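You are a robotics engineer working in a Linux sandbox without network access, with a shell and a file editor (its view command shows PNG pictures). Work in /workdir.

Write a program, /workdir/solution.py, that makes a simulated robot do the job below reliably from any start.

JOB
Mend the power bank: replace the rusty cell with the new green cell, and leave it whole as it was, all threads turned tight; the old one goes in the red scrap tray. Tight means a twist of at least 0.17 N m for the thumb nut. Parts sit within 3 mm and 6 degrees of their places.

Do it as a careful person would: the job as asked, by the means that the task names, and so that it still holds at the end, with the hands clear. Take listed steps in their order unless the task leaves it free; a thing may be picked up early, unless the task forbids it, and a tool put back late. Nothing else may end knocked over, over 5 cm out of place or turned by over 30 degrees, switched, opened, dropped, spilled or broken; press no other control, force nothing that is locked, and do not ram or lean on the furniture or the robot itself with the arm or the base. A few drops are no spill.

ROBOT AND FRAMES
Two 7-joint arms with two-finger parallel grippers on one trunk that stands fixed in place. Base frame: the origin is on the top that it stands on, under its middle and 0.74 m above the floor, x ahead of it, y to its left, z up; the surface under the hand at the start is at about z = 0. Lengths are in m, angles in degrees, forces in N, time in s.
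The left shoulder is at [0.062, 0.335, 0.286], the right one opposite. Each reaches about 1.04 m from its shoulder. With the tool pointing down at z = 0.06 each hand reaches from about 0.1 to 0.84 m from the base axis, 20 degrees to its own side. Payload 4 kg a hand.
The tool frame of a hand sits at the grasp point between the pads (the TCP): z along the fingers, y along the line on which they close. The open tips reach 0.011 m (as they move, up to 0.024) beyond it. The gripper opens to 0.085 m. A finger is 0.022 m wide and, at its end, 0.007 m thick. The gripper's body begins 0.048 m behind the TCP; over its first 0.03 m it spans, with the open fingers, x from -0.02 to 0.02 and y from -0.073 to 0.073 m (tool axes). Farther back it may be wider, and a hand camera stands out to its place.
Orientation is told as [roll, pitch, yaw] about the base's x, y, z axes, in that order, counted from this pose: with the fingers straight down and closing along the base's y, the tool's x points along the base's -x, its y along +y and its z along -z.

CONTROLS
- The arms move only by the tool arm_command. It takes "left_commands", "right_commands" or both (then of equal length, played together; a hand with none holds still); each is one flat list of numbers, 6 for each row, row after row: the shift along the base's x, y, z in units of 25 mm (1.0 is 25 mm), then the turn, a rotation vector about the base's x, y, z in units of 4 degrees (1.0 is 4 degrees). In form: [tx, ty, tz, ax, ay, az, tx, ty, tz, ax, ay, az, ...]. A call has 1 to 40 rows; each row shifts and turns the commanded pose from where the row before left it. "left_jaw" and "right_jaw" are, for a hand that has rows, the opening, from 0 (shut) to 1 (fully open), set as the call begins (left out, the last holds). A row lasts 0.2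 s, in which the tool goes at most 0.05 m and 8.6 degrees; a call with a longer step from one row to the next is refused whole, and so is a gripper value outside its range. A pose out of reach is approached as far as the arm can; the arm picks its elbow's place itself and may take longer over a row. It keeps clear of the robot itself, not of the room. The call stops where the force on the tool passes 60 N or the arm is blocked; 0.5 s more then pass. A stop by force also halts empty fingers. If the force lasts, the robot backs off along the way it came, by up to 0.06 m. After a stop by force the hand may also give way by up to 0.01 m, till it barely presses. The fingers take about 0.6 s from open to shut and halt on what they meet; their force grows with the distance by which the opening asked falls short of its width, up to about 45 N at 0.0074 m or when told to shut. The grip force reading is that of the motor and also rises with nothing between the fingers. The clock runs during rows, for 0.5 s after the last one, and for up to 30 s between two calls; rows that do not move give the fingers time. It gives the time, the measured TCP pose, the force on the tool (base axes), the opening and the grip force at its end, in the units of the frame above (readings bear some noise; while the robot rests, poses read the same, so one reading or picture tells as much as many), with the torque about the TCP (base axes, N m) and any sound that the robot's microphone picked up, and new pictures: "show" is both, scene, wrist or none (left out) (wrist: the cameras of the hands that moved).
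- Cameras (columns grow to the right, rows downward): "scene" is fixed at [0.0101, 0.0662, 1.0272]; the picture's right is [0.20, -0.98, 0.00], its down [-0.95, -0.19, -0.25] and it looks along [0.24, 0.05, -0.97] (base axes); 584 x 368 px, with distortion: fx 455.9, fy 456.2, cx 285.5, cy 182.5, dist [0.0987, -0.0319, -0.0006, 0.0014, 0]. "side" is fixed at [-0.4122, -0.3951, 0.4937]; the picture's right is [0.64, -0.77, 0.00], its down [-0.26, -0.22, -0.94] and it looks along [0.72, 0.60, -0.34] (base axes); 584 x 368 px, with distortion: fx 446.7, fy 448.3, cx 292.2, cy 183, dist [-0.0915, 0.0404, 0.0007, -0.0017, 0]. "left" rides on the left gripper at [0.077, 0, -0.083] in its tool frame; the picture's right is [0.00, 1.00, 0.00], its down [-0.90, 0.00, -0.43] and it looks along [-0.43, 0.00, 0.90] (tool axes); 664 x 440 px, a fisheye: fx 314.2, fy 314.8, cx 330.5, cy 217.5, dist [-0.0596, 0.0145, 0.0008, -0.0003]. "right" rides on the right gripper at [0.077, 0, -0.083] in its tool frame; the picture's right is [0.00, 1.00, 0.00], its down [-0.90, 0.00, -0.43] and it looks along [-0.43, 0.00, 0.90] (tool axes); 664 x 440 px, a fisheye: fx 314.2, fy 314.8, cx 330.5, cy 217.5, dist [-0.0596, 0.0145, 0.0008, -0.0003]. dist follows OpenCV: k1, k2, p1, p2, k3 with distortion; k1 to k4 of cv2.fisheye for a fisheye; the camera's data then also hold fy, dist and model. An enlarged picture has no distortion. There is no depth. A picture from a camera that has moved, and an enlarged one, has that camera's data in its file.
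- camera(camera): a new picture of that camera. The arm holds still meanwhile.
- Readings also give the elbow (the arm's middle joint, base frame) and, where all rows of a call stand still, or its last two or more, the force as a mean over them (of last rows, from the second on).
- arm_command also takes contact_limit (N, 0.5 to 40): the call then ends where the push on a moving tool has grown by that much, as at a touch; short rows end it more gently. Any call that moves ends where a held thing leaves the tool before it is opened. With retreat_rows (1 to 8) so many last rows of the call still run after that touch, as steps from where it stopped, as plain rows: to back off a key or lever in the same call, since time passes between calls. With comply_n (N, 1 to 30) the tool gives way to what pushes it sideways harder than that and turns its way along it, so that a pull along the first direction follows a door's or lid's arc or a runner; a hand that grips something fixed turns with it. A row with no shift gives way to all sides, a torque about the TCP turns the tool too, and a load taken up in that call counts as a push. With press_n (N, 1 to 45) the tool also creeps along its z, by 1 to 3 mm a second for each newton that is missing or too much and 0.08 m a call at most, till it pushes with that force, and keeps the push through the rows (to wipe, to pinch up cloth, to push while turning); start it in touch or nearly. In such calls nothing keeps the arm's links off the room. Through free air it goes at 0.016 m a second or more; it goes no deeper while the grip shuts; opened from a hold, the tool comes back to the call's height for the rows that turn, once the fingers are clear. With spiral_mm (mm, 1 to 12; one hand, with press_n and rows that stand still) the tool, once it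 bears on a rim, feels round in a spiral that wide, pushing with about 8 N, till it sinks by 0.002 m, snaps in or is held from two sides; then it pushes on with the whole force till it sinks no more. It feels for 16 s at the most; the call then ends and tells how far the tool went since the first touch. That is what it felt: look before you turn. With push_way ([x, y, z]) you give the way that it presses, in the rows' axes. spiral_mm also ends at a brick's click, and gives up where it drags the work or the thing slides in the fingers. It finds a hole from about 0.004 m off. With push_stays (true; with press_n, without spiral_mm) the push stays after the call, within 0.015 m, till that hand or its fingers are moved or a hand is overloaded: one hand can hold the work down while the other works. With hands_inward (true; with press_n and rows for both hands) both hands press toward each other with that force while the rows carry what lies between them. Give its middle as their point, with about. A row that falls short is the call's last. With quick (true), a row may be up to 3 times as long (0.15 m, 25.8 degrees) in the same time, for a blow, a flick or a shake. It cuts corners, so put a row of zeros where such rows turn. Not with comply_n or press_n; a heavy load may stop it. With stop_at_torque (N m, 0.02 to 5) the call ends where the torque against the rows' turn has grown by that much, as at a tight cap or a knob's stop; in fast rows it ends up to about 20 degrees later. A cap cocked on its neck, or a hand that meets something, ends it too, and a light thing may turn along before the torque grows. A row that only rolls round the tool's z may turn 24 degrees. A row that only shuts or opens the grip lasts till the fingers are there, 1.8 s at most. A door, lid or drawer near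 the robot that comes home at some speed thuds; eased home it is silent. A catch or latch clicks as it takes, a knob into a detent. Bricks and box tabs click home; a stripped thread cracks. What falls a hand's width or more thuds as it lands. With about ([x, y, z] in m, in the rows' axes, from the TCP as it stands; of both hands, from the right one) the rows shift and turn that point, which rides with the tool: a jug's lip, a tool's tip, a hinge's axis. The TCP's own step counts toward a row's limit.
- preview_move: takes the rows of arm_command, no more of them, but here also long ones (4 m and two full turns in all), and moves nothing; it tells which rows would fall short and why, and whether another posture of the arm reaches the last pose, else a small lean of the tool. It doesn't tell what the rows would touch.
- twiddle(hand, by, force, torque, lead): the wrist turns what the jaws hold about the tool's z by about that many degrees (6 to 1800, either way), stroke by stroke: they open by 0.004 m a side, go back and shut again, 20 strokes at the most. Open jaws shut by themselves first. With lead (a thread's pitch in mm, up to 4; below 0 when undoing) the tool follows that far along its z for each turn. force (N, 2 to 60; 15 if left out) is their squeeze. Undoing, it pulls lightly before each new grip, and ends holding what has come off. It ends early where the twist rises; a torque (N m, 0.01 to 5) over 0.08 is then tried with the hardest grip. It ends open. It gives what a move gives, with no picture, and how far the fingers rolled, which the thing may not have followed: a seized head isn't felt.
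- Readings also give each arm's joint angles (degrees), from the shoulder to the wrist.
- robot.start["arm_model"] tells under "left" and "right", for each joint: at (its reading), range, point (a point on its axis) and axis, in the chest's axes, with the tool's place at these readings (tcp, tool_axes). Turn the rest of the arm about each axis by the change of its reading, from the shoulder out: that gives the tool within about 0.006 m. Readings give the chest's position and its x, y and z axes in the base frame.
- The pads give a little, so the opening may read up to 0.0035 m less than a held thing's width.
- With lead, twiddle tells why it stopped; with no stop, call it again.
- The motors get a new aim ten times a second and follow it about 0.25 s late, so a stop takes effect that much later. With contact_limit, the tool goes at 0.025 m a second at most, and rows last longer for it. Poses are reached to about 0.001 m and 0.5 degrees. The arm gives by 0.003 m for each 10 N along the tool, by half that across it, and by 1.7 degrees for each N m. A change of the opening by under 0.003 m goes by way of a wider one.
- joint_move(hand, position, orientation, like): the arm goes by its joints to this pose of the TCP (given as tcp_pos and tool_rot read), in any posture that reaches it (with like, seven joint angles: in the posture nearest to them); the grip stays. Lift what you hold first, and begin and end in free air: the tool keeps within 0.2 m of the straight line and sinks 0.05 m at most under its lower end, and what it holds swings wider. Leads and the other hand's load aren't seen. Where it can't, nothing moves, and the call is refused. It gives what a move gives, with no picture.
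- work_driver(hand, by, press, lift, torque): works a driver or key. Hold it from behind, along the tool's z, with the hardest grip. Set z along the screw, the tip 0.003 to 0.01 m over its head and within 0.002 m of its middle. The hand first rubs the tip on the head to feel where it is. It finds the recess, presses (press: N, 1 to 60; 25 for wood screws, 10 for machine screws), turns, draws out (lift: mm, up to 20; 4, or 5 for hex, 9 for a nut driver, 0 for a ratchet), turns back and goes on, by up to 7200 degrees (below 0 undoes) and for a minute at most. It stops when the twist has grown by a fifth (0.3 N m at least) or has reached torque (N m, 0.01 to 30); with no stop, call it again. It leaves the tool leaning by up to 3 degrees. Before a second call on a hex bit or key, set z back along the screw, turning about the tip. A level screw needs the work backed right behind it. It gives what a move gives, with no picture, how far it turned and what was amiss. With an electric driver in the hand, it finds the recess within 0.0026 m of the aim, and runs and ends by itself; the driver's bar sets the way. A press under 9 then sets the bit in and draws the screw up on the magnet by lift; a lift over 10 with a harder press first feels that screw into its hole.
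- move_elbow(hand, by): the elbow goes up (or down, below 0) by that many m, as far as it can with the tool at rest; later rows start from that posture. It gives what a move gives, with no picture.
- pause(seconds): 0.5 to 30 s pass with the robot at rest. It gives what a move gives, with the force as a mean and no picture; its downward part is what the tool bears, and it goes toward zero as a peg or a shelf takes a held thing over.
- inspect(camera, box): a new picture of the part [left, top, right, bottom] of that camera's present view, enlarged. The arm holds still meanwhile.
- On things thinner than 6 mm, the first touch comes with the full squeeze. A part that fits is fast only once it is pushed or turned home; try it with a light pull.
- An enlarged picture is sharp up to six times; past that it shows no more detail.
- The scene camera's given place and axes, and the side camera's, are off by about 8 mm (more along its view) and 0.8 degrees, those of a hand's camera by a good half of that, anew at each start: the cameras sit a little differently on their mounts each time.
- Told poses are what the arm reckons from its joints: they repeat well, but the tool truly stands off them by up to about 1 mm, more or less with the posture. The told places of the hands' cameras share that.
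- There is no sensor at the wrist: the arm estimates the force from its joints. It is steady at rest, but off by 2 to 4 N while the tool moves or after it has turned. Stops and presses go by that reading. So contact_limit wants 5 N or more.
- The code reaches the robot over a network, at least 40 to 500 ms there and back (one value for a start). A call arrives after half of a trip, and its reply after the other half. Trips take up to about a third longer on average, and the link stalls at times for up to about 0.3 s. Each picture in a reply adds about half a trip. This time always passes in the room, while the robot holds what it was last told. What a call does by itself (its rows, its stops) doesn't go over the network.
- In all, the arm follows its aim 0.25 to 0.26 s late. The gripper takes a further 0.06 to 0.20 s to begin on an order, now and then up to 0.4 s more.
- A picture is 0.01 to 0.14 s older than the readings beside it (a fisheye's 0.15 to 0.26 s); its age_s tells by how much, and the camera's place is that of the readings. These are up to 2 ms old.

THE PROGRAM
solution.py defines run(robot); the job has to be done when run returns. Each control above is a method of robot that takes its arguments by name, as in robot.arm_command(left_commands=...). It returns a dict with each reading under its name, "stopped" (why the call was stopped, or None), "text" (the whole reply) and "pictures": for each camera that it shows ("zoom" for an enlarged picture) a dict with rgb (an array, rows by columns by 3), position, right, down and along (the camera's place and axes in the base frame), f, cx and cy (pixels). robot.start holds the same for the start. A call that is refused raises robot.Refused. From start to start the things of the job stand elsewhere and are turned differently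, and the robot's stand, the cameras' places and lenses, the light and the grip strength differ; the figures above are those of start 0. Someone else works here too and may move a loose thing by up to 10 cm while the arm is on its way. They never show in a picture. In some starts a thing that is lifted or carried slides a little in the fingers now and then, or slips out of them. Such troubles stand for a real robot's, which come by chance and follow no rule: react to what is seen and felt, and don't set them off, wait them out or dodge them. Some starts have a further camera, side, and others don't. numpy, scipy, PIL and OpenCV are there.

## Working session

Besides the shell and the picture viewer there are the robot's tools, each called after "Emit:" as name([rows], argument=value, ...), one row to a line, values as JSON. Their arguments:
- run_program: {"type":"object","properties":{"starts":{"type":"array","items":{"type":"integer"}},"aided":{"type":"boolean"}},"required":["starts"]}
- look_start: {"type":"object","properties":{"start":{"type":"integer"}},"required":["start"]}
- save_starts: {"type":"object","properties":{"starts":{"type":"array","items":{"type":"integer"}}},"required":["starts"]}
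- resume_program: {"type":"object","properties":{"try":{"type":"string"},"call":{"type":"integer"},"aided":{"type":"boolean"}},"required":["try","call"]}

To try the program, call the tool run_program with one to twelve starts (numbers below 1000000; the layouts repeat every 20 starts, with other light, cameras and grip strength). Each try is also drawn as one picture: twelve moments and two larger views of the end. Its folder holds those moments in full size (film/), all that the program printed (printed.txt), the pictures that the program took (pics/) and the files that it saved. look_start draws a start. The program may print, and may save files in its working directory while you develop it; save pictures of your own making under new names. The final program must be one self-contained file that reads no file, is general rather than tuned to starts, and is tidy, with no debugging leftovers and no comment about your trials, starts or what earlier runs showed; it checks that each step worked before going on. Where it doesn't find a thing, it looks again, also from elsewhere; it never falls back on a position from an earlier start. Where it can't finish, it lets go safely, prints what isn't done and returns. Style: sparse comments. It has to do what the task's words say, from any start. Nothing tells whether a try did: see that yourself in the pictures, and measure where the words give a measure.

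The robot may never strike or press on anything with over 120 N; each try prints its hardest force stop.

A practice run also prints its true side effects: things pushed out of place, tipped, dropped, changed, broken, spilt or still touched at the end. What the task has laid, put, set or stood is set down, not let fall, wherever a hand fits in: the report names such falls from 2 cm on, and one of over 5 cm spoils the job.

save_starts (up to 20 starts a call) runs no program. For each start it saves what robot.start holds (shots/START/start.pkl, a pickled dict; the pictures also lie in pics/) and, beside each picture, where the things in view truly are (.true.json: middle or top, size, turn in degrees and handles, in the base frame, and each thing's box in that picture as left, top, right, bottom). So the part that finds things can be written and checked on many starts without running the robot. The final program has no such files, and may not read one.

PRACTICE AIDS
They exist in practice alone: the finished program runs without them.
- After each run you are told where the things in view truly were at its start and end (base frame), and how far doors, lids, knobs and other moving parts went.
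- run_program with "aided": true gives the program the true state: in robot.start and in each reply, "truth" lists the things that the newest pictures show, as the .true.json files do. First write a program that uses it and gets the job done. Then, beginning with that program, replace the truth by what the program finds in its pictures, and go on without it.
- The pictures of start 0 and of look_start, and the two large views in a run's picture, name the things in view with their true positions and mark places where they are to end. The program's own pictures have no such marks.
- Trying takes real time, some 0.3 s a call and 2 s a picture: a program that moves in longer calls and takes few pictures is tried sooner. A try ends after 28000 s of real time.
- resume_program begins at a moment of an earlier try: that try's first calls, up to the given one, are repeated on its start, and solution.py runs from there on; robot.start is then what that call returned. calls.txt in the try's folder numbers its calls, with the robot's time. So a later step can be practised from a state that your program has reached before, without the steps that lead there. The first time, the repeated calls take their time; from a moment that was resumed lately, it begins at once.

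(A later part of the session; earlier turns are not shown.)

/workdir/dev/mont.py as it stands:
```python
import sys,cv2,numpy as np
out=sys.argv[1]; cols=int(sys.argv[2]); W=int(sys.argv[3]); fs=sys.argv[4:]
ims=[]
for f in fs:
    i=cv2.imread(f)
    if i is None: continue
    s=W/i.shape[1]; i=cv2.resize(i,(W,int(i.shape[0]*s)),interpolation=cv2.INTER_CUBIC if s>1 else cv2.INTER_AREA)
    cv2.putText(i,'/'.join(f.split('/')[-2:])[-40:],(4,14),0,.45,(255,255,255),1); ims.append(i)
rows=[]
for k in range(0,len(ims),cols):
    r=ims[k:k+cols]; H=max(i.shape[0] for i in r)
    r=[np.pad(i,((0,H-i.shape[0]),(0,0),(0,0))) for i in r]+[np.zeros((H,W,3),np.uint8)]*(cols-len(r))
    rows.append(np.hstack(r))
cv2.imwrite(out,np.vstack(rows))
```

```bash
cd /workdir && cat src/4_job.py; cat dev/harness.py dev/build.sh dev/log.py
```

```text
# ---------------------------------------------------------------- seeing and getting about

TRUNK = [box((-.1, .082), (-.025, .025), (0, .12)), box((-.046, .046), (-.046, .046), (0, .07)),
         box((-.04, .02), (-.02, .02), (0, .44))]
SURVEY = [(.33, .18), (.36, 0), (.27, -.16)]
LOWEST_TRAVEL = .105


class Worker:
    """Looks for things, and carries them clear of one another."""

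    def __init__(self, robot):
        self.hands = [Hand(robot, 'right'), Hand(robot, 'left')]
        self.hand = None
        self.room = Room()
        self.bank = None
        self.hood, self.board = Thing('hood', HOOD), Thing('contact board', BOARD)
        self.nuts = [Thing('first thumb nut', NUT), Thing('second thumb nut', NUT)]
        self.cell, self.rusty, self.tray = Thing('new cell', CELL), Thing('rusty cell', RUSTY), Thing('tray', TRAY)
        self.things = [self.hood, self.board, *self.nuts, self.cell, self.rusty, self.tray]
        self.load = self.hold = None

    def in_bank(self, frame):
        along, across, up = (inv(self.bank) @ frame)[:3, 3]
        return abs(along) < .085 and abs(across) < .025 and up > .04

    def space(self, *but):
        solids = TRUNK + [lathe((.05, 0), (.05, .36)) + hand.shoulder * (1, 1, 0) for hand in self.hands]
        if self.bank is not None:
            solids.append(apply(self.bank, box((-.08, .08), (-.022, .022), (0, BANK_TOP))))
        return self.room.space(solids + [thing.corners for thing in self.things
                                         if thing.pose is not None and thing not in (self.load, *but)])

    def clearances(self, space, tool, opening):
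        balls = gripper_balls(opening)
        if self.load:
            corners = apply(self.hold, self.load.kind.solid)
            points = np.vstack([corners[::max(len(corners) // 12, 1)], self.hold[:3, 3]])
            points = np.vstack([points, (points + points[::-1]) / 2, (points + np.roll(points, 4, 0)) / 2])
            balls = np.vstack([balls, np.c_[points, np.zeros(len(points))]])
        return space(apply(tool, balls[:, :3])) - balls[:, 3]

    def travel(self, goal):
        """Go to the goal, as low as the things on the way allow."""
        hand, space = self.hand, self.space()
        for height in np.arange(LOWEST_TRAVEL, SAFE_HEIGHT + .01, .01):
            start, end = at_least(hand.tool, height), at_least(goal, height)
            room = np.array([self.clearances(space, tool, hand.opening) for tool in hand.route(end, .015, start)])
            ends = np.minimum(room[0], room[-1])
            ends[len(gripper_balls(0)):] = ends[:3] = ends[4:7] = 1
            if np.all(room > np.minimum(ends - .003, .01)):
                break
        pace = .025 if self.load else .04
        hand.lift(start[2, 3], pace)
        hand.move(end, pace)
        if end[2, 3] > goal[2, 3]:
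            hand.move(goal, pace)

    def look(self):
        view = self.hand.look()
        self.room.carve(view)
        return view

    def look_from(self, tool):
        """Take a picture from that pose, or from the nearest one above it that is free and in reach."""
        space = self.space()
        raised = [shifted(tool, z=rise) for rise in np.arange(0, max(SAFE_HEIGHT - tool[2, 3], 0) + .01, .02)]
        options = [tool for tool in raised if self.hand.reaches(tool)]
        if not options:
            raise Trouble('a place to look from is out of reach')
        self.travel(min(options, key=lambda tool: tool[2, 3] / 4 - min(
            self.clearances(space, tool, self.hand.opening).min(), .01)))
        return self.look()

    def survey(self):
        """Pictures of the whole work area."""
        self.hand.lift(min(SAFE_HEIGHT, self.hand.tool[2, 3] + .1))
        return [self.look_from(downward((x, y * np.sign(self.hand.shoulder[1]), SAFE_HEIGHT), 0)) for x, y in SURVEY]

    def use(self, hand):
        """Work with this hand from now on; the other one gets out of the way."""
        if hand is not self.hand:
            for other in self.hands:
                if other is not hand:
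                    other.park()
            hand.wake()
            self.hand = hand
        if self.bank is not None and not hand.eye.calibrated:
            self.calibrate(self.survey())

    def calibrate(self, views):
        """Find how the camera sits on the hand, from pictures taken all round over the hood."""
        hand, hood = self.hand, self.hood
        hand.jaws(.085)

        def adjust(views, reach):
            mount, start = hand.eye.mount, hood.pose
            step, quality = fit(
                views, HOOD.solid, HOOD.colours,
                lambda step: [view.camera @ inv(view.told @ nudged(mount, step[:6])) @ nudged(start, step[6:])
                              for view in views], (.007, .007, .008, .6, .6, .6, .015, .015, 0, 0, 0, 6), reach)
            hand.eye.mount, hood.pose = nudged(mount, step[:6]), nudged(start, step[6:])
            return quality

        adjust(views, .02)
        close = []
        for twist, height in (-110, .17), (-100, .07), (-45, .09), (0, .07), (10, .17), (50, .09), (105, .07), (110, .17):
            turn = bearing(hood.pose[:3, 3] - hand.shoulder) + twist
            along = .06 * np.cos(np.radians(turn - bearing(hood.pose[:, 0])))
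            above = downward(apply(hood.pose, (along, 0, 0)) * (1, 1, 0) + (0, 0, hood.top + height), turn)
            above = above @ pose((-.077, 0, 0))
            if any(hand.reaches(at_least(above, height)) for height in (0, .3)):
                close.append(self.look_from(above))
                adjust(views + close, .025)
        if len(close) < 4 or np.median(adjust(close, .004)) < .55:
            hand.eye.mount = pose()
            raise Trouble('the pictures of the hood do not agree')
        hand.eye.calibrated = True
        return views + close

    def candidates(self, thing, views):
        """Poses at which the pictures show something like the thing, the likeliest first."""
        kind = thing.kind
        rests = [(np.eye(3), resting_height(kind))]
        found = []
        for view in views:
            for axes, height in rests:
                for likeness, frame in sightings(view, kind, kind.colours.replace(' white', ''), axes, height):
                    spread = (.01, .01, .001, 0, 0, 0 if kind.round else 10)
                    frame, quality = refine(views, kind.solid, kind.colours, frame, spread, .01)
                    others = [other for other in self.things if other is not thing and other.pose is not None]
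                    if np.sort(quality)[-2:].mean() > .5 and all(apart(frame, other.pose) > .012 for other in others):
                        found.append((likeness + quality.mean(), frame))
        return [frame for _, frame in sorted(found, key=lambda item: -item[0])]

    def search(self, thing, views=()):
        """Find a thing that is not where it was thought to be."""
        for take_pictures in (lambda: views), self.survey:
            if found := self.candidates(thing, take_pictures()):
                if thing.pose is not None and found[0][:2, 0] @ thing.pose[:2, 0] < 0:
                    found[0] = pose(found[0][:3, 3], spin('z', 180) @ found[0][:3, :3])
                self.note(thing, found[0])
                return
        raise Trouble(f'the {thing.name} is not to be seen')

    def note(self, thing, frame):
        thing.pose = frame
        if thing.corners[:, 2].min() < .01:
            self.room.cap(thing.corners, .015, 0)

    def close_views(self, tool, top, back):
        """Two pictures over a thing of that height, the last from above the tool pose."""
        hover = at_least(tool, max(top + .06, LOWEST_TRAVEL))
        return [self.look_from(hover @ pose((-shift, 0, 0))) for shift in (back, 0)]

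    def locate(self, thing, tool):
        """Measure the thing's pose from close by; gives whether it was where it was thought to be."""
        kind = thing.kind
        views = self.close_views(tool, thing.top, .055 if kind.round else .025)
        spread = (.004, .004, .002, 0, 0, 0) if kind.round else (.004, .004, .002, 1, 1, 3)
        frame, quality = refine(views, kind.solid, kind.colours, thing.pose, spread, .007)
        if quality.min() < .45:
            self.search(thing, views[-1:])
            return False
        self.note(thing, frame)
        return True

    # ------------------------------------------------------------ taking and putting

    def awkwardness(self, hand, space, tool, opening):
        if not (hand.reaches(tool) and hand.reaches(shifted(tool, z=.07))):
            return np.inf
        crowding = np.sum(np.maximum(.025 - self.clearances(space, tool, opening)[:len(gripper_balls(0))], 0) ** 2)
        stretch = max(abs(norm(hand.wrist(tool)) - .48) - .18, 0)
        return crowding * 1e4 + stretch * 50 + (hand.twist(tool) / 110) ** 2 + ((180 - tilt(tool)) / 18) ** 2

    def choose_grip(self, thing, goals):
        """Pick the hand, and the tool's pose on the thing, that suit both taking and putting it."""
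        kind, space, cleared = thing.kind, self.space(thing), self.space(thing, self.tray)
        free = kind.round and (kind is NUT or not self.in_bank(thing.pose))
        pitches = (0, -15, 15, -30, 30) if free and not self.in_bank(thing.pose) else (0,)
        options = []
        for hand in self.hands:
            for pitch in pitches:
                for turn in range(0, 360, 15) if free else (0, 180):
                    turned = pose(axes=spin('z', turn))
                    grip = (pose((0, 0, kind.rise - .013 + abs(pitch) / 8000), spin('y', pitch))
                            @ pose((0, 0, .013), DOWN))
                    frame, grip = (thing.pose @ turned, grip) if kind.round else (thing.pose, turned @ grip)
                    cost = self.awkwardness(hand, space, frame @ grip, kind.opening)
                    options.append((cost + 12 * (hand is not self.hand), hand, frame, grip))
        options = sorted(options, key=lambda option: option[0])
        best = np.inf, None, None, None
        for cost, hand, frame, grip in options:
            if cost < best[0]:
                cost += min(extra + self.awkwardness(hand, cleared, goal @ grip, kind.opening) for extra, goal in goals)
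                best = min(best, (cost, hand, frame, grip), key=lambda option: option[0])
        cost, hand, frame, grip = best
        if hand is None:
            raise Trouble(f'the {thing.name} or its place is out of reach')
        self.use(hand)
        if kind.round:
            thing.pose = frame
        return grip

    def approach(self, thing, goals):
        """Get over the thing with open fingers; gives the tool's pose on it."""
        for _ in range(4):
            grip, expected = self.choose_grip(thing, goals), thing.pose
            self.hand.lift(LOWEST_TRAVEL)
            self.hand.jaws(thing.kind.opening)
            if self.locate(thing, thing.pose @ grip) and apart(expected, thing.pose) < .01:
                return grip
        raise Trouble(f'the {thing.name} does not keep its place')

    def close_on(self, thing, tool):
        hand = self.hand
        hand.align(at_least(tool, thing.top + .036))
        if hand.touch(tool, 9) and hand.tool[2, 3] > tool[2, 3] + .003:
            raise Trouble(f'the fingers met something over the {thing.name}')
        hand.jaws(0)
        if abs(hand.opening - thing.kind.width + .001) > .004:
            raise Trouble(f'the fingers missed the {thing.name}')

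    def take(self, thing, tool):
        self.close_on(thing, tool)
        self.load, self.hold = thing, inv(self.hand.tool) @ thing.pose
        self.hold[1, 3] = 0

    def raise_load(self, height):
        """Lift straight up until the load's underside is at that height."""
        hand = self.hand
        rise = height - apply(hand.tool @ self.hold, self.load.kind.solid)[:, 2].min()
        if rise > 0 and (stopped := hand.touch(shifted(hand.tool, z=rise), 20)):
            raise Trouble(f'the {self.load.name} does not come away: {stopped}')

    def check_hold(self):
        """See how the load sits in the fingers."""
        hand, kind = self.hand, self.load.kind
        view = self.look()
        spread = (.002, .001, .002, 0, 4, 0) if kind.round else (.003, .001, .003, .7, 4, 1)
        step, quality = fit([view], kind.solid, kind.colours,
                            lambda step: [view.tool @ nudged(self.hold, step)], spread, .006)
        if hand.opening < kind.width - .006:
            raise Trouble(f'the {self.load.name} slipped out')
        if quality[0] > .4:
            self.hold = nudged(self.hold, step)

    def bring(self, goal, clearance):
        """Carry the load to that height over its goal."""
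        self.raise_load(BANK_TOP + .012 if self.in_bank(self.hand.tool @ self.hold) else .03)
        self.check_hold()
        self.travel(shifted(goal, z=clearance) @ inv(self.hold))
        self.check_hold()

    def gap(self, goal):
        return (self.hand.tool @ self.hold)[2, 3] - goal[2, 3]

    def let_go(self, goal):
        hand, thing = self.hand, self.load
        hand.jaws(thing.kind.opening)
        self.load = None
        self.note(thing, goal)
        hand.move(at_least(hand.tool, thing.top + .04), .012)

    def choose_goal(self, goals):
        space, hand = self.space(self.tray), self.hand
        costs = [extra + self.awkwardness(hand, space, goal @ inv(self.hold), self.load.kind.opening)
                 + abs(wrap(turn_of(goal @ inv(self.hold)) - turn_of(hand.tool))) / 180 for extra, goal in goals]
        if min(costs) == np.inf:
            raise Trouble(f'the place for the {self.load.name} is out of reach')
        return goals[int(np.argmin(costs))][1]

    def set_down(self, goals):
        goal, hand = self.choose_goal(goals), self.hand
        self.bring(goal, .04)
        hand.move(shifted(goal, z=.015) @ inv(self.hold), .012)
        touched = hand.touch(shifted(goal, z=-.008) @ inv(self.hold), 6, .003)
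        if not touched or abs(self.gap(goal)) > .007:
            raise Trouble(f'the {self.load.name} did not come to rest')
        self.let_go(goal)

    def free_places(self, thing, hand=None):
        """Poses on bare table near the bank for a thing to wait at, with a cost each."""
        kind, space = thing.kind, self.space(thing)
        grid = np.stack(np.meshgrid(np.arange(.08, .6, .02), np.arange(-.45, .46, .02), [0]), -1).reshape(-1, 3)
        if hand:
            grid = grid[abs(norm((grid - hand.shoulder)[:, :2], axis=1) - .46) < .17]
        length, width, _ = kind.solid.max(0)
        footprint = box(np.linspace(-length, length, 9), np.linspace(-width, width, 3), [0])
        places = []
        for turn in [0] if kind.round else range(0, 180, 30):
            room = space(grid[:, None] + footprint @ spin('z', turn).T).min(axis=1)
            cost = 5 * norm(grid - self.bank[:3, 3], axis=1) + 3000 * np.maximum(.06 - room, 0) ** 2
            places += [(cost[i], grid[i], turn) for i in np.argsort(cost)[:25] if room[i] > .02]
< truncated lines 298-320 >
...seat(self, kind, along=0.):
        return self.bank @ pose((along, 0, kind.seat))

    def find_bank(self):
        self.use(self.hands[0])
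        views = self.survey()
        found = [item for view in views for item in sightings(view, HOOD, HOOD.colours, np.eye(3), HOOD.seat)]
        if not found:
            raise Trouble('the power bank is not to be seen')
        self.hood.pose = max(found, key=lambda item: item[0])[1]
        pictures = self.calibrate(views)
        self.room = Room()
        for view in pictures:
            self.room.carve(view)
        self.bank = shifted(self.hood.pose, z=-HOOD.seat)
        self.room.cap(self.hood.corners, .03, BANK_TOP)
        self.board.pose = self.seat(BOARD)
        for nut, side in zip(self.nuts, (1, -1)):
            nut.pose = self.seat(NUT, side * STUD_OFFSET)
        self.search(self.tray, views)
        self.search(self.cell, views)

    def turn_nut(self, degrees, strokes, grip):
        """Turn the gripped nut in long strokes of the wrist; ends open."""
        hand = self.hand
        axis = hand.tool
        for stroke in range(strokes):
            if stroke:
                hand.roll(-degrees)
                hand.move(pose(axis[:3, 3] + (0, 0, stroke * degrees / 360 * THREAD_PITCH_MM / 1000), axis[:3, :3]))
                hand.jaws(grip)
            hand.roll(degrees)
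            hand.jaws(.033)

    def over_stud(self, frame, twist):
        return downward(frame[:3, 3] + (0, 0, NUT.rise), bearing(frame[:3, 3] - self.hand.shoulder) + twist)

    def unscrew(self, nut):
        self.choose_grip(nut, [(0, nut.pose)])
        hand = self.hand
        hand.lift(LOWEST_TRAVEL)
        hand.jaws(NUT.opening)
        if not self.locate(nut, self.over_stud(nut.pose, -STROKE / 2)):
            raise Trouble(f'the {nut.name} is not on its stud')
        self.close_on(nut, self.over_stud(nut.pose, -STROKE / 2))
        self.turn_nut(STROKE, 8, 0)
        hand.roll(-STROKE / 2)
        for _ in range(3):
            stopped = hand.call('twiddle', hand=hand.side, by=-900, lead=-THREAD_PITCH_MM, force=25)
            if stopped and 'come off' in stopped:
                break
        else:
            raise Trouble(f'the {nut.name} does not come off')
        hand.jaws(0)
        self.load, self.hold = nut, inv(pose((0, 0, NUT.rise), DOWN))
        self.set_down(self.free_places(nut, hand))

    def lay_aside(self, thing):
        grip = self.approach(thing, self.free_places(thing))
        self.take(thing, thing.pose @ grip)
        self.set_down(self.free_places(thing, self.hand))

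    def read_cells(self):
        """Measure the bank by its cells' white rings; gives the pictures and the rings' heights by slot."""
        ends = [self.seat(CELL) @ pose((0, 0, CELL.rise), spin('z', turn) @ DOWN) for turn in (0, 180)]
        self.hand.lift(LOWEST_TRAVEL)
        self.hand.jaws(.06)
        views = self.close_views(min(ends, key=lambda tool: abs(self.hand.twist(tool))), BANK_TOP - .01, .05)
        rings = {}
        for slot in range(-2, 3):
            expected = self.bank @ pose((slot * CELL_PITCH, 0, CELL_TOP - .001))
            frame, quality = refine(views, RING, 'white', expected, (.002, .002, .002, 0, 0, 0), .004)
            if quality.min() > .55:
                rings[slot] = frame[:3, 3]
        if len(rings) < 3:
            raise Trouble('the cells are not to be seen')
        direction, centre = np.polyfit(list(rings), list(rings.values()), 1)
        self.bank = pose(centre * (1, 1, 0), spin('z', bearing(direction)))
        return views, {slot: ring[2] for slot, ring in rings.items()}

    def tray_places(self):
        return [(20 * np.hypot(x, y) + 1, self.tray.pose @ pose((x, y, .004 - .012 + resting_height(RUSTY)), spin('z', turn)))
                for x in (-.03, 0, .03) for y in (-.017, 0, .017) for turn in range(0, 360, 30)]

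    def scrap_rusty_cell(self):
        views, _ = self.read_cells()
        top = lathe((.003, CELL_TOP), (.006, CELL_TOP))
        rust = {slot: np.nanmean([view.share('rust', apply(self.bank, top + (slot * CELL_PITCH, 0, 0))) for view in views])
                for slot in range(-2, 3)}
        self.slot = max(rust, key=rust.get)
        if rust[self.slot] < .3:
            raise Trouble('no cell looks rusty')
        self.rusty.pose = self.seat(RUSTY, self.slot * CELL_PITCH)
        grip = self.choose_grip(self.rusty, self.tray_places())
        self.hand.jaws(RUSTY.opening)
        self.travel(at_least(self.rusty.pose @ grip, BANK_TOP + .04))
        self.take(self.rusty, self.rusty.pose @ grip)
        self.set_down(self.tray_places())

    def fit_on(self, goal, entry, force, slack, offsets):
        """Lower the load into its seat, feeling round where it catches at the entry height."""
        hand, thing = self.hand, self.load
        self.bring(goal, max(entry, BANK_TOP - apply(goal, thing.kind.solid)[:, 2].min()) + .012)
        for x, y in offsets:
            aim = shifted(goal, x, y)
            hand.align(shifted(aim, z=entry + .004) @ inv(self.hold))
            hand.touch(shifted(hand.tool, z=-entry - .008), force, .004)
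            if self.gap(goal) < slack:
                return
            hand.move(shifted(hand.tool, z=max(entry + .006 - self.gap(goal), .004)), .01)
            self.check_hold()
        raise Trouble(f'the {thing.name} does not go into its place')

    def insert_cell(self):
        def sockets():
            return [(0, self.seat(CELL, self.slot * CELL_PITCH) @ pose(axes=spin('z', turn))) for turn in (0, 180)]

        self.choose_grip(self.cell, sockets())
        self.read_cells()
        grip = self.approach(self.cell, sockets())
        self.take(self.cell, self.cell.pose @ grip)
        goal = self.choose_goal(sockets())
        self.fit_on(goal, .036, 8, .004, ring_of_offsets(.0018))
        self.let_go(goal)
        _, heights = self.read_cells()
        if abs(heights.get(self.slot, 0) - np.median(list(heights.values()))) > .002:
            raise Trouble('the new cell does not stand in its socket')

    def put_back(self, thing, entry, slack):
        seats = [(0, self.seat(thing.kind)), (8, self.seat(thing.kind) @ pose(axes=spin('z', 180)))]
        grip = self.approach(thing, seats)
        self.take(thing, thing.pose @ grip)
        goal = self.choose_goal(seats)
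        self.fit_on(goal, entry, 10, slack, ring_of_offsets(.0013))
        self.let_go(goal)
        if not self.locate(thing, goal @ grip) or abs(thing.pose[2, 3] - goal[2, 3]) > .002 or tilt(thing.pose) > 1.5:
            raise Trouble(f'the {thing.name} does not lie home')

    def screw_on(self, nut, side):
        seat = self.hood.pose @ pose((side * STUD_OFFSET, 0, NUT.seat - HOOD.seat))
        seat = pose((*seat[:2, 3], NUT.seat))
        grip = self.approach(nut, [(0, seat @ pose(axes=spin('z', turn))) for turn in range(0, 360, 90)])
        hand = self.hand
        self.take(nut, nut.pose @ grip)
        goal = self.over_stud(seat, STROKE / 2) @ inv(grip)
        self.bring(goal, .045)
        views = []
        for back in .03, 0:
            view = self.look_from(shifted(goal, z=.04) @ grip @ pose((-back, 0, 0)))
            views.append(hand.zoom(view, seat[:3, 3], .012))
        stud, quality = refine(views, STUD, 'bare', pose((*seat[:2, 3], STUD_TOP)), (.001, .001, .0004, 0, 0, 0), .002)
        goal[:2, 3] = stud[:2, 3]
        self.fit_on(goal, NUT_ENTRY + .005, 6, NUT_ENTRY + .002, ring_of_offsets(.001, .002))
        self.load, nut.pose = None, goal
        self.turn_nut(-STROKE, 8, .02)
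        hand.roll(STROKE / 2)
        for _ in range(3):
            stopped = hand.call('twiddle', hand=hand.side, by=720, lead=THREAD_PITCH_MM, torque=TIGHT, force=15)
            if stopped and 'torque' in stopped:
                break
        else:
            raise Trouble(f'the {nut.name} does not come tight')
        hand.jaws(NUT.opening)
        hand.lift(BANK_TOP + .04, .012)
        if not self.locate(nut, self.over_stud(goal, 0)) or nut.pose[2, 3] > NUT.seat + .0015:
            raise Trouble(f'the {nut.name} is not down on the hood')

    def steps(self):
        return [('find the power bank', self.find_bank),
                ('take off the first nut', lambda: self.unscrew(self.nuts[0])),
                ('take off the second nut', lambda: self.unscrew(self.nuts[1])),
                ('lift off the hood', lambda: self.lay_aside(self.hood)),
                ('lift off the contact board', lambda: self.lay_aside(self.board)),
                ('put the rusty cell in the tray', self.scrap_rusty_cell),
                ('put in the new cell', self.insert_cell),
                ('put back the contact board', lambda: self.put_back(self.board, .026, .008)),
                ('put back the hood', lambda: self.put_back(self.hood, .012, .003)),
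                ('tighten the first nut', lambda: self.screw_on(self.nuts[0], 1)),
                ('tighten the second nut', lambda: self.screw_on(self.nuts[1], -1))]


def run(robot):
    job = Job(robot)
    for name, step in job.steps():
        step()
    job.hand.lift(.25)


# ================= dev harness =================
import pickle as _pk, traceback as _tb, time as _time, sys as _sys
np.set_printoptions(suppress=True,linewidth=200)
_REC=None
class Rec:
    def __init__(s, r):
        s.r=r; s.start=r.start; s.Refused=r.Refused; s.n=0; s.t=r.start.get('time',0); s.truth=[]
        s.f=open('log.pkl','wb'); s.dump('start',{},r.start)
    def dump(s,name,k,out):
        o={a:b for a,b in out.items() if a!='pictures'}
        o['pictures']={c:{a:(b if a!='rgb' else None) for a,b in p.items()} for c,p in (out.get('pictures') or {}).items()}
        _pk.dump((s.n,name,k,o),s.f); s.f.flush()
        if out.get('truth'): s.truth=out['truth']
        s.t=out.get('time',s.t); st=out.get('stopped') or ''
        if (st and 'contact' not in st[:60] and 'touch' not in st[:60]) or out.get('heard'): say(f'{name}:',st[:110],out.get('heard') or '')
    def __getattr__(s,name):
        f=getattr(s.r,name)
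        def g(**k):
            out=f(**k); s.n+=1; s.dump(name,k,out); return out
        return g
def say(*a): print(f'[{_REC.n} {_REC.t:.0f}s]' if _REC else '',*a)
_NAMES={'hood':'yellow hood','contact board':'board','first thumb nut':'nut','second thumb nut':'nut','new cell':'green cell','rusty cell':'rusty','tray':'red scrap'}
def _mm(v): return np.round(np.asarray(v)*1e3,1)
def _vs(thing,frame):
    c=[t for t in _REC.truth if _NAMES[thing.name] in t['name'] and 'centre' in t]
    if not c: return ''
    t=min(c,key=lambda t:norm(np.array(t['centre'])-frame[:3,3]))
    return f"err {_mm(frame[:3,3]-t['centre'])} yaw {0 if thing.kind.round else wrap(bearing(frame[:,0])-t['yaw'],180):.1f} Ttilt {t['tilt']}"
_lastq=[None]
def _wrapfn(name,post):
    f=globals()[name]
    def g(*a,**k):
        r=f(*a,**k); post(r,*a,**k); return r
    globals()[name]=g
def _wrap(cls,name,post=None,pre=None):
    if not hasattr(cls,name): return
    f=getattr(cls,name)
    def g(self,*a,**k):
        x=pre(self,*a,**k) if pre else None
        r=f(self,*a,**k)
        if post: post(self,x,r,*a,**k)
        return r
    setattr(cls,name,g)
def _q(r,*a,**k): _lastq[0]=np.round(r[1],2)
_wrapfn('fit',_q)
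def _rf(r,views,solid,col,frame,*a):
    if solid is STUD: say('   stud',_mm(r[0][:3,3]),'moved',_mm(r[0][:3,3]-frame[:3,3]),np.round(r[1],2))
    if solid is RING: _rings.append(f'{_mm((inv(frame)@r[0])[:3,3])}q{r[1].min():.1f}')
_rings=[]
_wrapfn('refine',_rf)
def _rc(s,x,r,*a): say('   cells',*_rings,'bank',_mm(s.bank[:2,3]),round(bearing(s.bank[:,0]),2)); _rings.clear()
_wrap(Job,'read_cells',_rc)
_wrap(Worker,'locate',lambda s,x,r,t,*a,**k: say('   locate',t.name,r,_mm(t.pose[:3,3]),f'{bearing(t.pose[:,0]):.1f} tilt {tilt(t.pose):.1f}',_lastq[0],_vs(t,t.pose)))
_wrap(Worker,'search',lambda s,x,r,t,*a,**k: say('   search',t.name,_mm(t.pose[:3,3]),f'{bearing(t.pose[:,0]):.0f} tilt {tilt(t.pose):.0f}',_vs(t,t.pose)))
_wrap(Worker,'calibrate',lambda s,x,r,*a: say('   calib',s.hand.side,np.round(difference(s.hand.eye.mount,pose())*[1e3,1e3,1e3,1,1,1],2),_lastq[0],_vs(s.hood,s.hood.pose)))
_wrap(Worker,'check_hold',lambda s,x,r,*a,**k: say('   hold',s.load.name,_mm(s.hold[:3,3]),'d',np.round(difference(s.hold,x)*[1e3,1e3,1e3,1,1,1],1),_lastq[0],f'w {s.hand.opening}',_vs(s.load,s.hand.tool@s.hold)),lambda s,*a,**k:s.hold.copy())
_wrap(Worker,'choose_grip',lambda s,x,r,t,*a,**k: say('   grip',t.name,s.hand.side,f'turn {turn_of(t.pose@r):.0f} lean {180-tilt(t.pose@r):.0f}'))
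_wrap(Worker,'let_go',None,lambda s,g,*a,**k: say('   let go',s.load.name,_mm(g[:3,3]),f'{bearing(g[:,0]):.0f} gap',_mm(s.gap(g))))
_wrap(Hand,'align',lambda s,x,r,g,*a,**k: say('     align',_REC.n-x,np.round(difference(s.tool,g)*[1e3,1e3,1e3,1,1,1],1)),lambda s,*a,**k:_REC.n)
_wrap(Hand,'touch',lambda s,x,r,g,*a,**k: say('     touch',bool(r),_mm(s.tool[:3,3]-g[:3,3]),'z',_mm(s.tool[2,3]),'F',s.read('contact_force')))
_steps=Job.steps
def _steps2(self):
    def w(name,f):
        def g():
            say('==',name)
            try: return f()
            except Trouble as e: say('!! TROUBLE',e); raise
        return name,g
    return [w(*s) for s in _steps(self)]
Job.steps=_steps2
_run=run
def run(robot):
    global _REC
    out=_sys.stdout; _sys.stdout=open('out.txt','w',1); _REC=Rec(robot); t0=_time.time()
    try: _run(_REC)
    except Exception: print(_tb.format_exc()); print('CRASH',_tb.format_exc().splitlines()[-1],file=out)
    say('end; real',round(_time.time()-t0)); _sys.stdout=out
    print('troubles',open('out.txt').read().count('!! TROUBLE'),'not done' if 'Not done' in open('out.txt').read() else '')
#!/bin/bash
cd /workdir
if [ "$1" = final ]; then cat src/[1-9]_*.py > solution.py; else cat src/[1-9]_*.py dev/harness.py > solution.py; fi
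python3 -c "import solution" && wc -l solution.py
import pickle,sys,numpy as np
def load(d):
    out=[]
    with open(d+'/log.pkl','rb') as f:
        while True:
            try: out.append(pickle.load(f))
            except EOFError: return out
if __name__=='__main__':
    L=load(sys.argv[1]); a=int(sys.argv[2]) if len(sys.argv)>2 else 0; b=int(sys.argv[3]) if len(sys.argv)>3 else 10**6
    h='right'
    for n,name,k,o in L:
        if 'left_commands' in k or k.get('hand')=='left': h='left'
        if 'right_commands' in k or k.get('hand')=='right': h='right'
        if not a<=n<=b: continue
        c=k.get(h+'_commands'); s=''
        if c: c=np.reshape(c,(-1,6)); s=f'{len(c)}r {np.round(c.sum(0)*[25,25,25,4,4,4],1).tolist()}'
        x={p:(round(q,3) if isinstance(q,float) else q) for p,q in k.items() if not p.endswith('commands')}
        if h+'_tcp_pos' in o and name not in('camera','inspect'): print(n,o['time'],name[:7],s,x or '','>',o[h+'_tcp_pos'],o[h+'_tool_rot'],'F',o[h+'_contact_force'],'w',o[h+'_grip_width'],np.round(o[h+'_joint angles']).astype(int).tolist(),(o['stopped'] or '')[:70])
        else: print(n,name)
```

```bash
cd /workdir && sed -n 293,322p src/4_job.py; python3 dev/log.py runs/015_start3 170 190 | cut -c1-260; tail -22 runs/015_start3/out.txt | cut -c1-200; ls runs/015_start3 runs/015_start3/film; ls runs/015_start3/pics | tail
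```

```text
        places = []
        for turn in [0] if kind.round else range(0, 180, 30):
            room = space(grid[:, None] + footprint @ spin('z', turn).T).min(axis=1)
            cost = 5 * norm(grid - self.bank[:3, 3], axis=1) + 3000 * np.maximum(.06 - room, 0) ** 2
            places += [(cost[i], grid[i], turn) for i in np.argsort(cost)[:25] if room[i] > .02]
        if not places:
            raise Trouble(f'there is no room for the {thing.name}')
        return [(cost, pose(spot + (0, 0, resting_height(kind)), spin('z', turn + more)))
                for cost, spot, turn in sorted(places, key=lambda place: place[0])[:40]
                for more in range(0, 360, 45 if kind.round else 180)]


# ---------------------------------------------------------------- the job

STROKE = 220
TIGHT = .27
NUT_ENTRY = .0048


def ring_of_offsets(*radii):
    return [(0, 0)] + [(radius * np.cos(angle), radius * np.sin(angle)) for radius in radii
                       for angle in np.radians((0, 180, 60, 240, 120, 300))]


class Job(Worker):
    slot = None

    def seat(self, kind, along=0.):
        return self.bank @ pose((along, 0, kind.seat))

170 386.6 arm_com 3r [0.0, 0.0, 18.2, 0.0, 0.0, 0.0]  > [0.1001, 0.17, 0.1044] [-0.3, 0.6, -120.2] F [-0.5, -1.1, -1.7] w 0.0619 [70, 41, -24, 92, 20, 51, -42] 
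171 388.1 arm_com 2r [0.0, 0.0, 0.0, 0.0, 0.0, 0.0] {'right_jaw': 0.353} > [0.1001, 0.1699, 0.1043] [-0.3, 0.6, -120.2] F [0.7, -1.1, -0.9] w 0.0299 [70, 41, -24, 92, 20, 51, -42] 
172 389.7 arm_com 4r [0.0, 0.0, 40.7, 0.0, 0.0, 0.0]  > [0.1006, 0.1698, 0.1451] [-0.3, 0.6, -120.2] F [-1.6, -2.2, 1.4] w 0.0299 [70, 37, -25, 89, 18, 57, -40] 
173 392.1 arm_com 9r [127.7, -134.9, -0.1, -0.7, -0.1, 29.8]  > [0.2279, 0.0349, 0.1452] [0.1, -0.3, -90.3] F [-0.6, -1.4, 1.7] w 0.0299 [40, 29, -35, 108, 22, 50, 4] 
174 393.3 arm_com 3r [0.4, -0.0, -1.2, 0.3, 0.1, -0.1]  > [0.2289, 0.0354, 0.144] [-0.2, 0.1, -90.3] F [0.1, -0.3, 0.8] w 0.0299 [40, 29, -35, 108, 21, 50, 4] 
175 camera
176 394.9 arm_com 3r [-0.4, 24.4, 1.0, -0.1, -0.2, -0.1]  > [0.228, 0.0588, 0.1451] [-0.2, 0.1, -90.3] F [-1.3, -1.1, 1.0] w 0.0299 [42, 31, -35, 104, 22, 52, 3] 
177 396.1 arm_com 3r [0.5, 1.0, -1.1, -0.1, -0.2, -0.1]  > [0.2287, 0.0606, 0.1435] [0.5, -0.1, -90.3] F [0.5, -0.3, 0.9] w 0.0299 [43, 31, -34, 104, 22, 52, 2] 
178 camera
179 397.8 arm_com 4r [-1.4, -1.4, -23.3, 0.2, 0.3, -0.2]  > [0.2269, 0.0587, 0.1204] [-0.1, 0.1, -90.8] F [0.9, -1.6, 0.1] w 0.0299 [44, 33, -33, 106, 24, 48, 0] 
180 399.2 arm_com 4r [0.3, 0.3, -0.1, 0.0, -0.2, 0.2]  > [0.2276, 0.0594, 0.1201] [-0.1, 0.2, -90.4] F [0.0, -1.3, 0.8] w 0.0299 [44, 33, -33, 106, 24, 48, 1] 
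181 400.7 arm_com 4r [-0.2, -0.2, 0.1, -0.0, -0.2, -0.1]  > [0.2274, 0.0589, 0.1209] [0.5, 0.0, -90.7] F [-0.6, -1.1, 0.3] w 0.0299 [44, 33, -32, 106, 24, 48, 0] 
182 402.1 arm_com 4r [-0.1, 0.2, -0.5, 0.1, 0.2, 0.1]  > [0.2275, 0.0594, 0.1204] [0.2, 0.4, -90.7] F [0.4, -2.6, 0.1] w 0.0299 [44, 33, -33, 106, 24, 47, 0] 
183 403.7 arm_com 5r [-0.2, -0.2, -11.4, -0.3, 0.0, 0.2] {'contact_limit': 9} > [0.2266, 0.0589, 0.1085] [0.0, -0.2, -90.3] F [-0.5, 1.0, 0.1] w 0.0299 [45, 35, -32, 106, 25, 46, 0] 
184 405.1 arm_com 2r [0.0, 0.0, 0.0, 0.0, 0.0, 0.0] {'right_jaw': 0.0} > [0.2271, 0.0589, 0.1086] [0.0, -0.2, -90.3] F [1.3, 2.6, -1.1] w 0.016 [45, 35, -32, 106, 25, 46, 0] 
185 408.2 arm_com 11r [0.0, 0.0, 42.3, 0.0, 0.0, 0.0] {'contact_limit': 20} > [0.2269, 0.0589, 0.1506] [0.0, -0.2, -90.3] F [-1.0, -1.0, 0.2] w 0.016 [43, 31, -34, 104, 21, 53, 3] 
186 camera
187 412.3 arm_com 15r [173.4, 131.7, -15.6, -1.2, 0.2, 0.4]  > [0.4001, 0.1905, 0.1352] [0.0, -0.9, -90.1] F [-2.1, -0.1, 1.0] w 0.0 [45, 55, -31, 57, 26, 75, 19] 
188 413.1 arm_com 5r [0.2, 0.1, -68.8, -0.5, 0.2, 0.2]  > [0.4006, 0.1914, 0.1359] [0.1, -0.7, -90.1] F [-2.3, 0.1, -1.8] w 0.0 [45, 55, -30, 57, 26, 74, 19] stopped in row 2 (right hand): the held thing left the tool; the comma
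    try: return f()
                ~^^
  File "solution.py", line 1070, in <lambda>
    ('lift off the contact board', lambda: self.lay_aside(self.board)),
                                           ~~~~~~~~~~~~~~^^^^^^^^^^^^
  File "solution.py", line 958, in lay_aside
    self.set_down(self.free_places(thing, self.hand))
    ~~~~~~~~~~~~~^^^^^^^^^^^^^^^^^^^^^^^^^^^^^^^^^^^^
  File "solution.py", line 856, in set_down
    self.bring(goal, .04)
    ~~~~~~~~~~^^^^^^^^^^^
  File "solution.py", line 833, in bring
    self.travel(shifted(goal, z=clearance) @ inv(self.hold))
    ~~~~~~~~~~~^^^^^^^^^^^^^^^^^^^^^^^^^^^^^^^^^^^^^^^^^^^^^
  File "solution.py", line 637, in travel
    hand.move(goal, pace)
    ~~~~~~~~~^^^^^^^^^^^^
  File "solution.py", line 534, in move
    raise Trouble(f'the {self.side} arm stopped: {stopped}')
<run_path>.Trouble: the right arm stopped: stopped in row 2 (right hand): the held thing left the tool; the commanded pose is now the measured one

[188 413s] end; real 648
runs/015_start3:
calls.txt
film
film.png
log.pkl
out.txt
pics
printed.txt
solution.py

runs/015_start3/film:
00_0s.png
01_18s.png
02_45s.png
03_65s.png
04_82s.png
05_107s.png
06_129s.png
07_207s.png
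08_246s.png
09_288s.png
10_372s.png
11_413s.png
196_right.json
196_right.png
199_right.json
199_right.png
210_right.json
210_right.png
213_right.json
213_right.png
221_right.json
221_right.png
```

```bash
cd /workdir && cat runs/015_start3/printed.txt | cut -c1-300; grep -n "" runs/015_start3/calls.txt | tail -12 | cut -c1-200; grep -v "^  File\|^    " runs/015_start3/out.txt | head -5; grep "^\[" runs/015_start3/out.txt | tail -32 | cut -c1-200; python3 dev/mont.py /tmp/m.png 2 660 runs/015_start3/pics/213_right.png runs/015_start3/pics/221_right.png
```

```text
CRASH <run_path>.Trouble: the right arm stopped: stopped in row 2 (right hand): the held thing left the tool; the commanded pose is now the measured one
troubles 1 
177:177 396.1 s arm_command
178:178 396.2 s camera
179:179 397.8 s arm_command
180:180 399.2 s arm_command
181:181 400.7 s arm_command
182:182 402.1 s arm_command
183:183 403.7 s arm_command
184:184 405.1 s arm_command
185:185 408.2 s arm_command
186:186 408.3 s camera
187:187 412.3 s arm_command
188:188 413.1 s arm_command
[0 0s] == find the power bank
[33 55s]    calib right [ 3.81 -7.56 10.04  0.21  0.08  0.23] [0.86 0.87 0.88 0.88 0.89 0.89 0.88 0.9 ] err [ 0.5 -0.2  0.2] yaw -0.4 Ttilt 0
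[33 55s]    search tray [ 318.8 -191.9   12.5] 89 tilt 0 err [ 0.8 -1.9  0.5] yaw -0.6 Ttilt 0
[33 55s]    search new cell [355.1  53.2  32.2] 0 tilt 0 err [ 2.1 -0.8 -0.8] yaw 0.0 Ttilt 0
[33 55s] == take off the first nut
[97 223s]    locate second thumb nut True [229.6  -9.1 107.7] -0.4 tilt 0.0 [0.92 0.68] err [ 0.6 -0.1  2.7] yaw 0.0 Ttilt 0
[98 225s]      align 1 [ 0.   0.  -0.3 -0.2 -0.2 -0.1]
[99 227s]      touch False [-0.4  0.2  0.9] z 128.1 F [-2.0, -1.1, 2.0]
[139 333s] twiddle: it has come off its thread and is still held 
[141 336s]      touch False [ 0.4  0.5 -0.2] z 149.9 F [-1.9, 0.7, 0.5]
[142 336s]    hold second thumb nut [ 0.9 -0.1 20.3] d [ 0.9 -0.1  0.8  0.   0.3  0. ] [0.67] w 0.0245 err [ 1.3 -0.2  1.6] yaw 0.0 Ttilt 1
[145 345s]    hold second thumb nut [ 0.3 -0.3 19.9] d [-0.5 -0.3 -0.4  0.   0.1  0. ] [0.71] w 0.0245 err [0.4 0.5 2.4] yaw 0.0 Ttilt 0
[147 349s] arm_command: stopped in row 7 (right hand): the force on the tool changed by as much as was asked; the commanded pose now l 
[147 349s]      touch True [ 0.  -0.5 10.5] z 28.9 F [2.4, 0.1, -0.9]
[147 349s]    let go second thumb nut [320.  150.    6.5] 45 gap 2.5
[149 352s] == lift off the hood
[149 352s]    grip hood right turn 90 lean 0
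[156 360s]    locate hood True [227.8  59.3  76.1] 89.8 tilt 0.4 [0.98 0.94] err [-0.2  0.3  1.1] yaw -0.2 Ttilt 0
[158 363s]      align 2 [-0.1  0.1 -0.5 -0.1 -0.2 -0.1]
[159 366s]      touch False [ 0.1 -0.3  0.3] z 98.4 F [0.2, 0.6, 0.1]
[161 372s]      touch False [-0.5 -0.2  0.1] z 170.0 F [-0.6, 0.1, -1.4]
[162 372s]    hold hood [-0.4 -0.5 21.6] d [-0.2 -0.5 -0.6 -0.1 -0.7  0. ] [0.96] w 0.0439 err [ 0.  -0.1  1.4] yaw -0.2 Ttilt 0
[165 377s]    hold hood [-0.4 -0.5 22.2] d [-0.   0.   0.6 -0.1  0.3  0. ] [0.98] w 0.0439 err [-0.4  0.   1.6] yaw -0.1 Ttilt 0
[167 381s] arm_command: stopped in row 8 (right hand): the force on the tool changed by as much as was asked; the commanded pose now l 
[167 381s]      touch True [0.1 0.4 9.4] z 46.8 F [-1.3, -2.0, 1.3]
[167 381s]    let go hood [100.  170.   23.2] 60 gap 1.4
[169 385s] == lift off the contact board
[169 385s]    grip contact board right turn 90 lean 0
[178 396s]    locate contact board True [227.4  59.2  83. ] 89.5 tilt 0.2 [0.94 0.95] err [ 0.4  0.2 -4. ] yaw -0.5 Ttilt 0
[182 402s]      align 4 [ 0.2  0.2  0.2  0.3 -0.  -0.2]
[183 404s]      touch False [-0.7 -0.3 -0.5] z 108.5 F [-0.5, 1.0, 0.1]
[185 408s]      touch False [-0.2  0.  -0.3] z 150.6 F [-1.0, -1.0, 0.2]
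[186 408s]    hold contact board [-0.  -0.2 24.4] d [-0.4 -0.2 -1.2 -0.1  1.  -0.1] [0.95] w 0.016 err [ 0.7 -0.2 -2.8] yaw -0.4 Ttilt 1
[187 412s] arm_command:  thud
[188 413s] arm_command: stopped in row 2 (right hand): the held thing left the tool; the commanded pose is now the measured one 
[188 413s] !! TROUBLE the right arm stopped: stopped in row 2 (right hand): the held thing left the tool; the commanded pose is now the measured one
[188 413s] end; real 648
```

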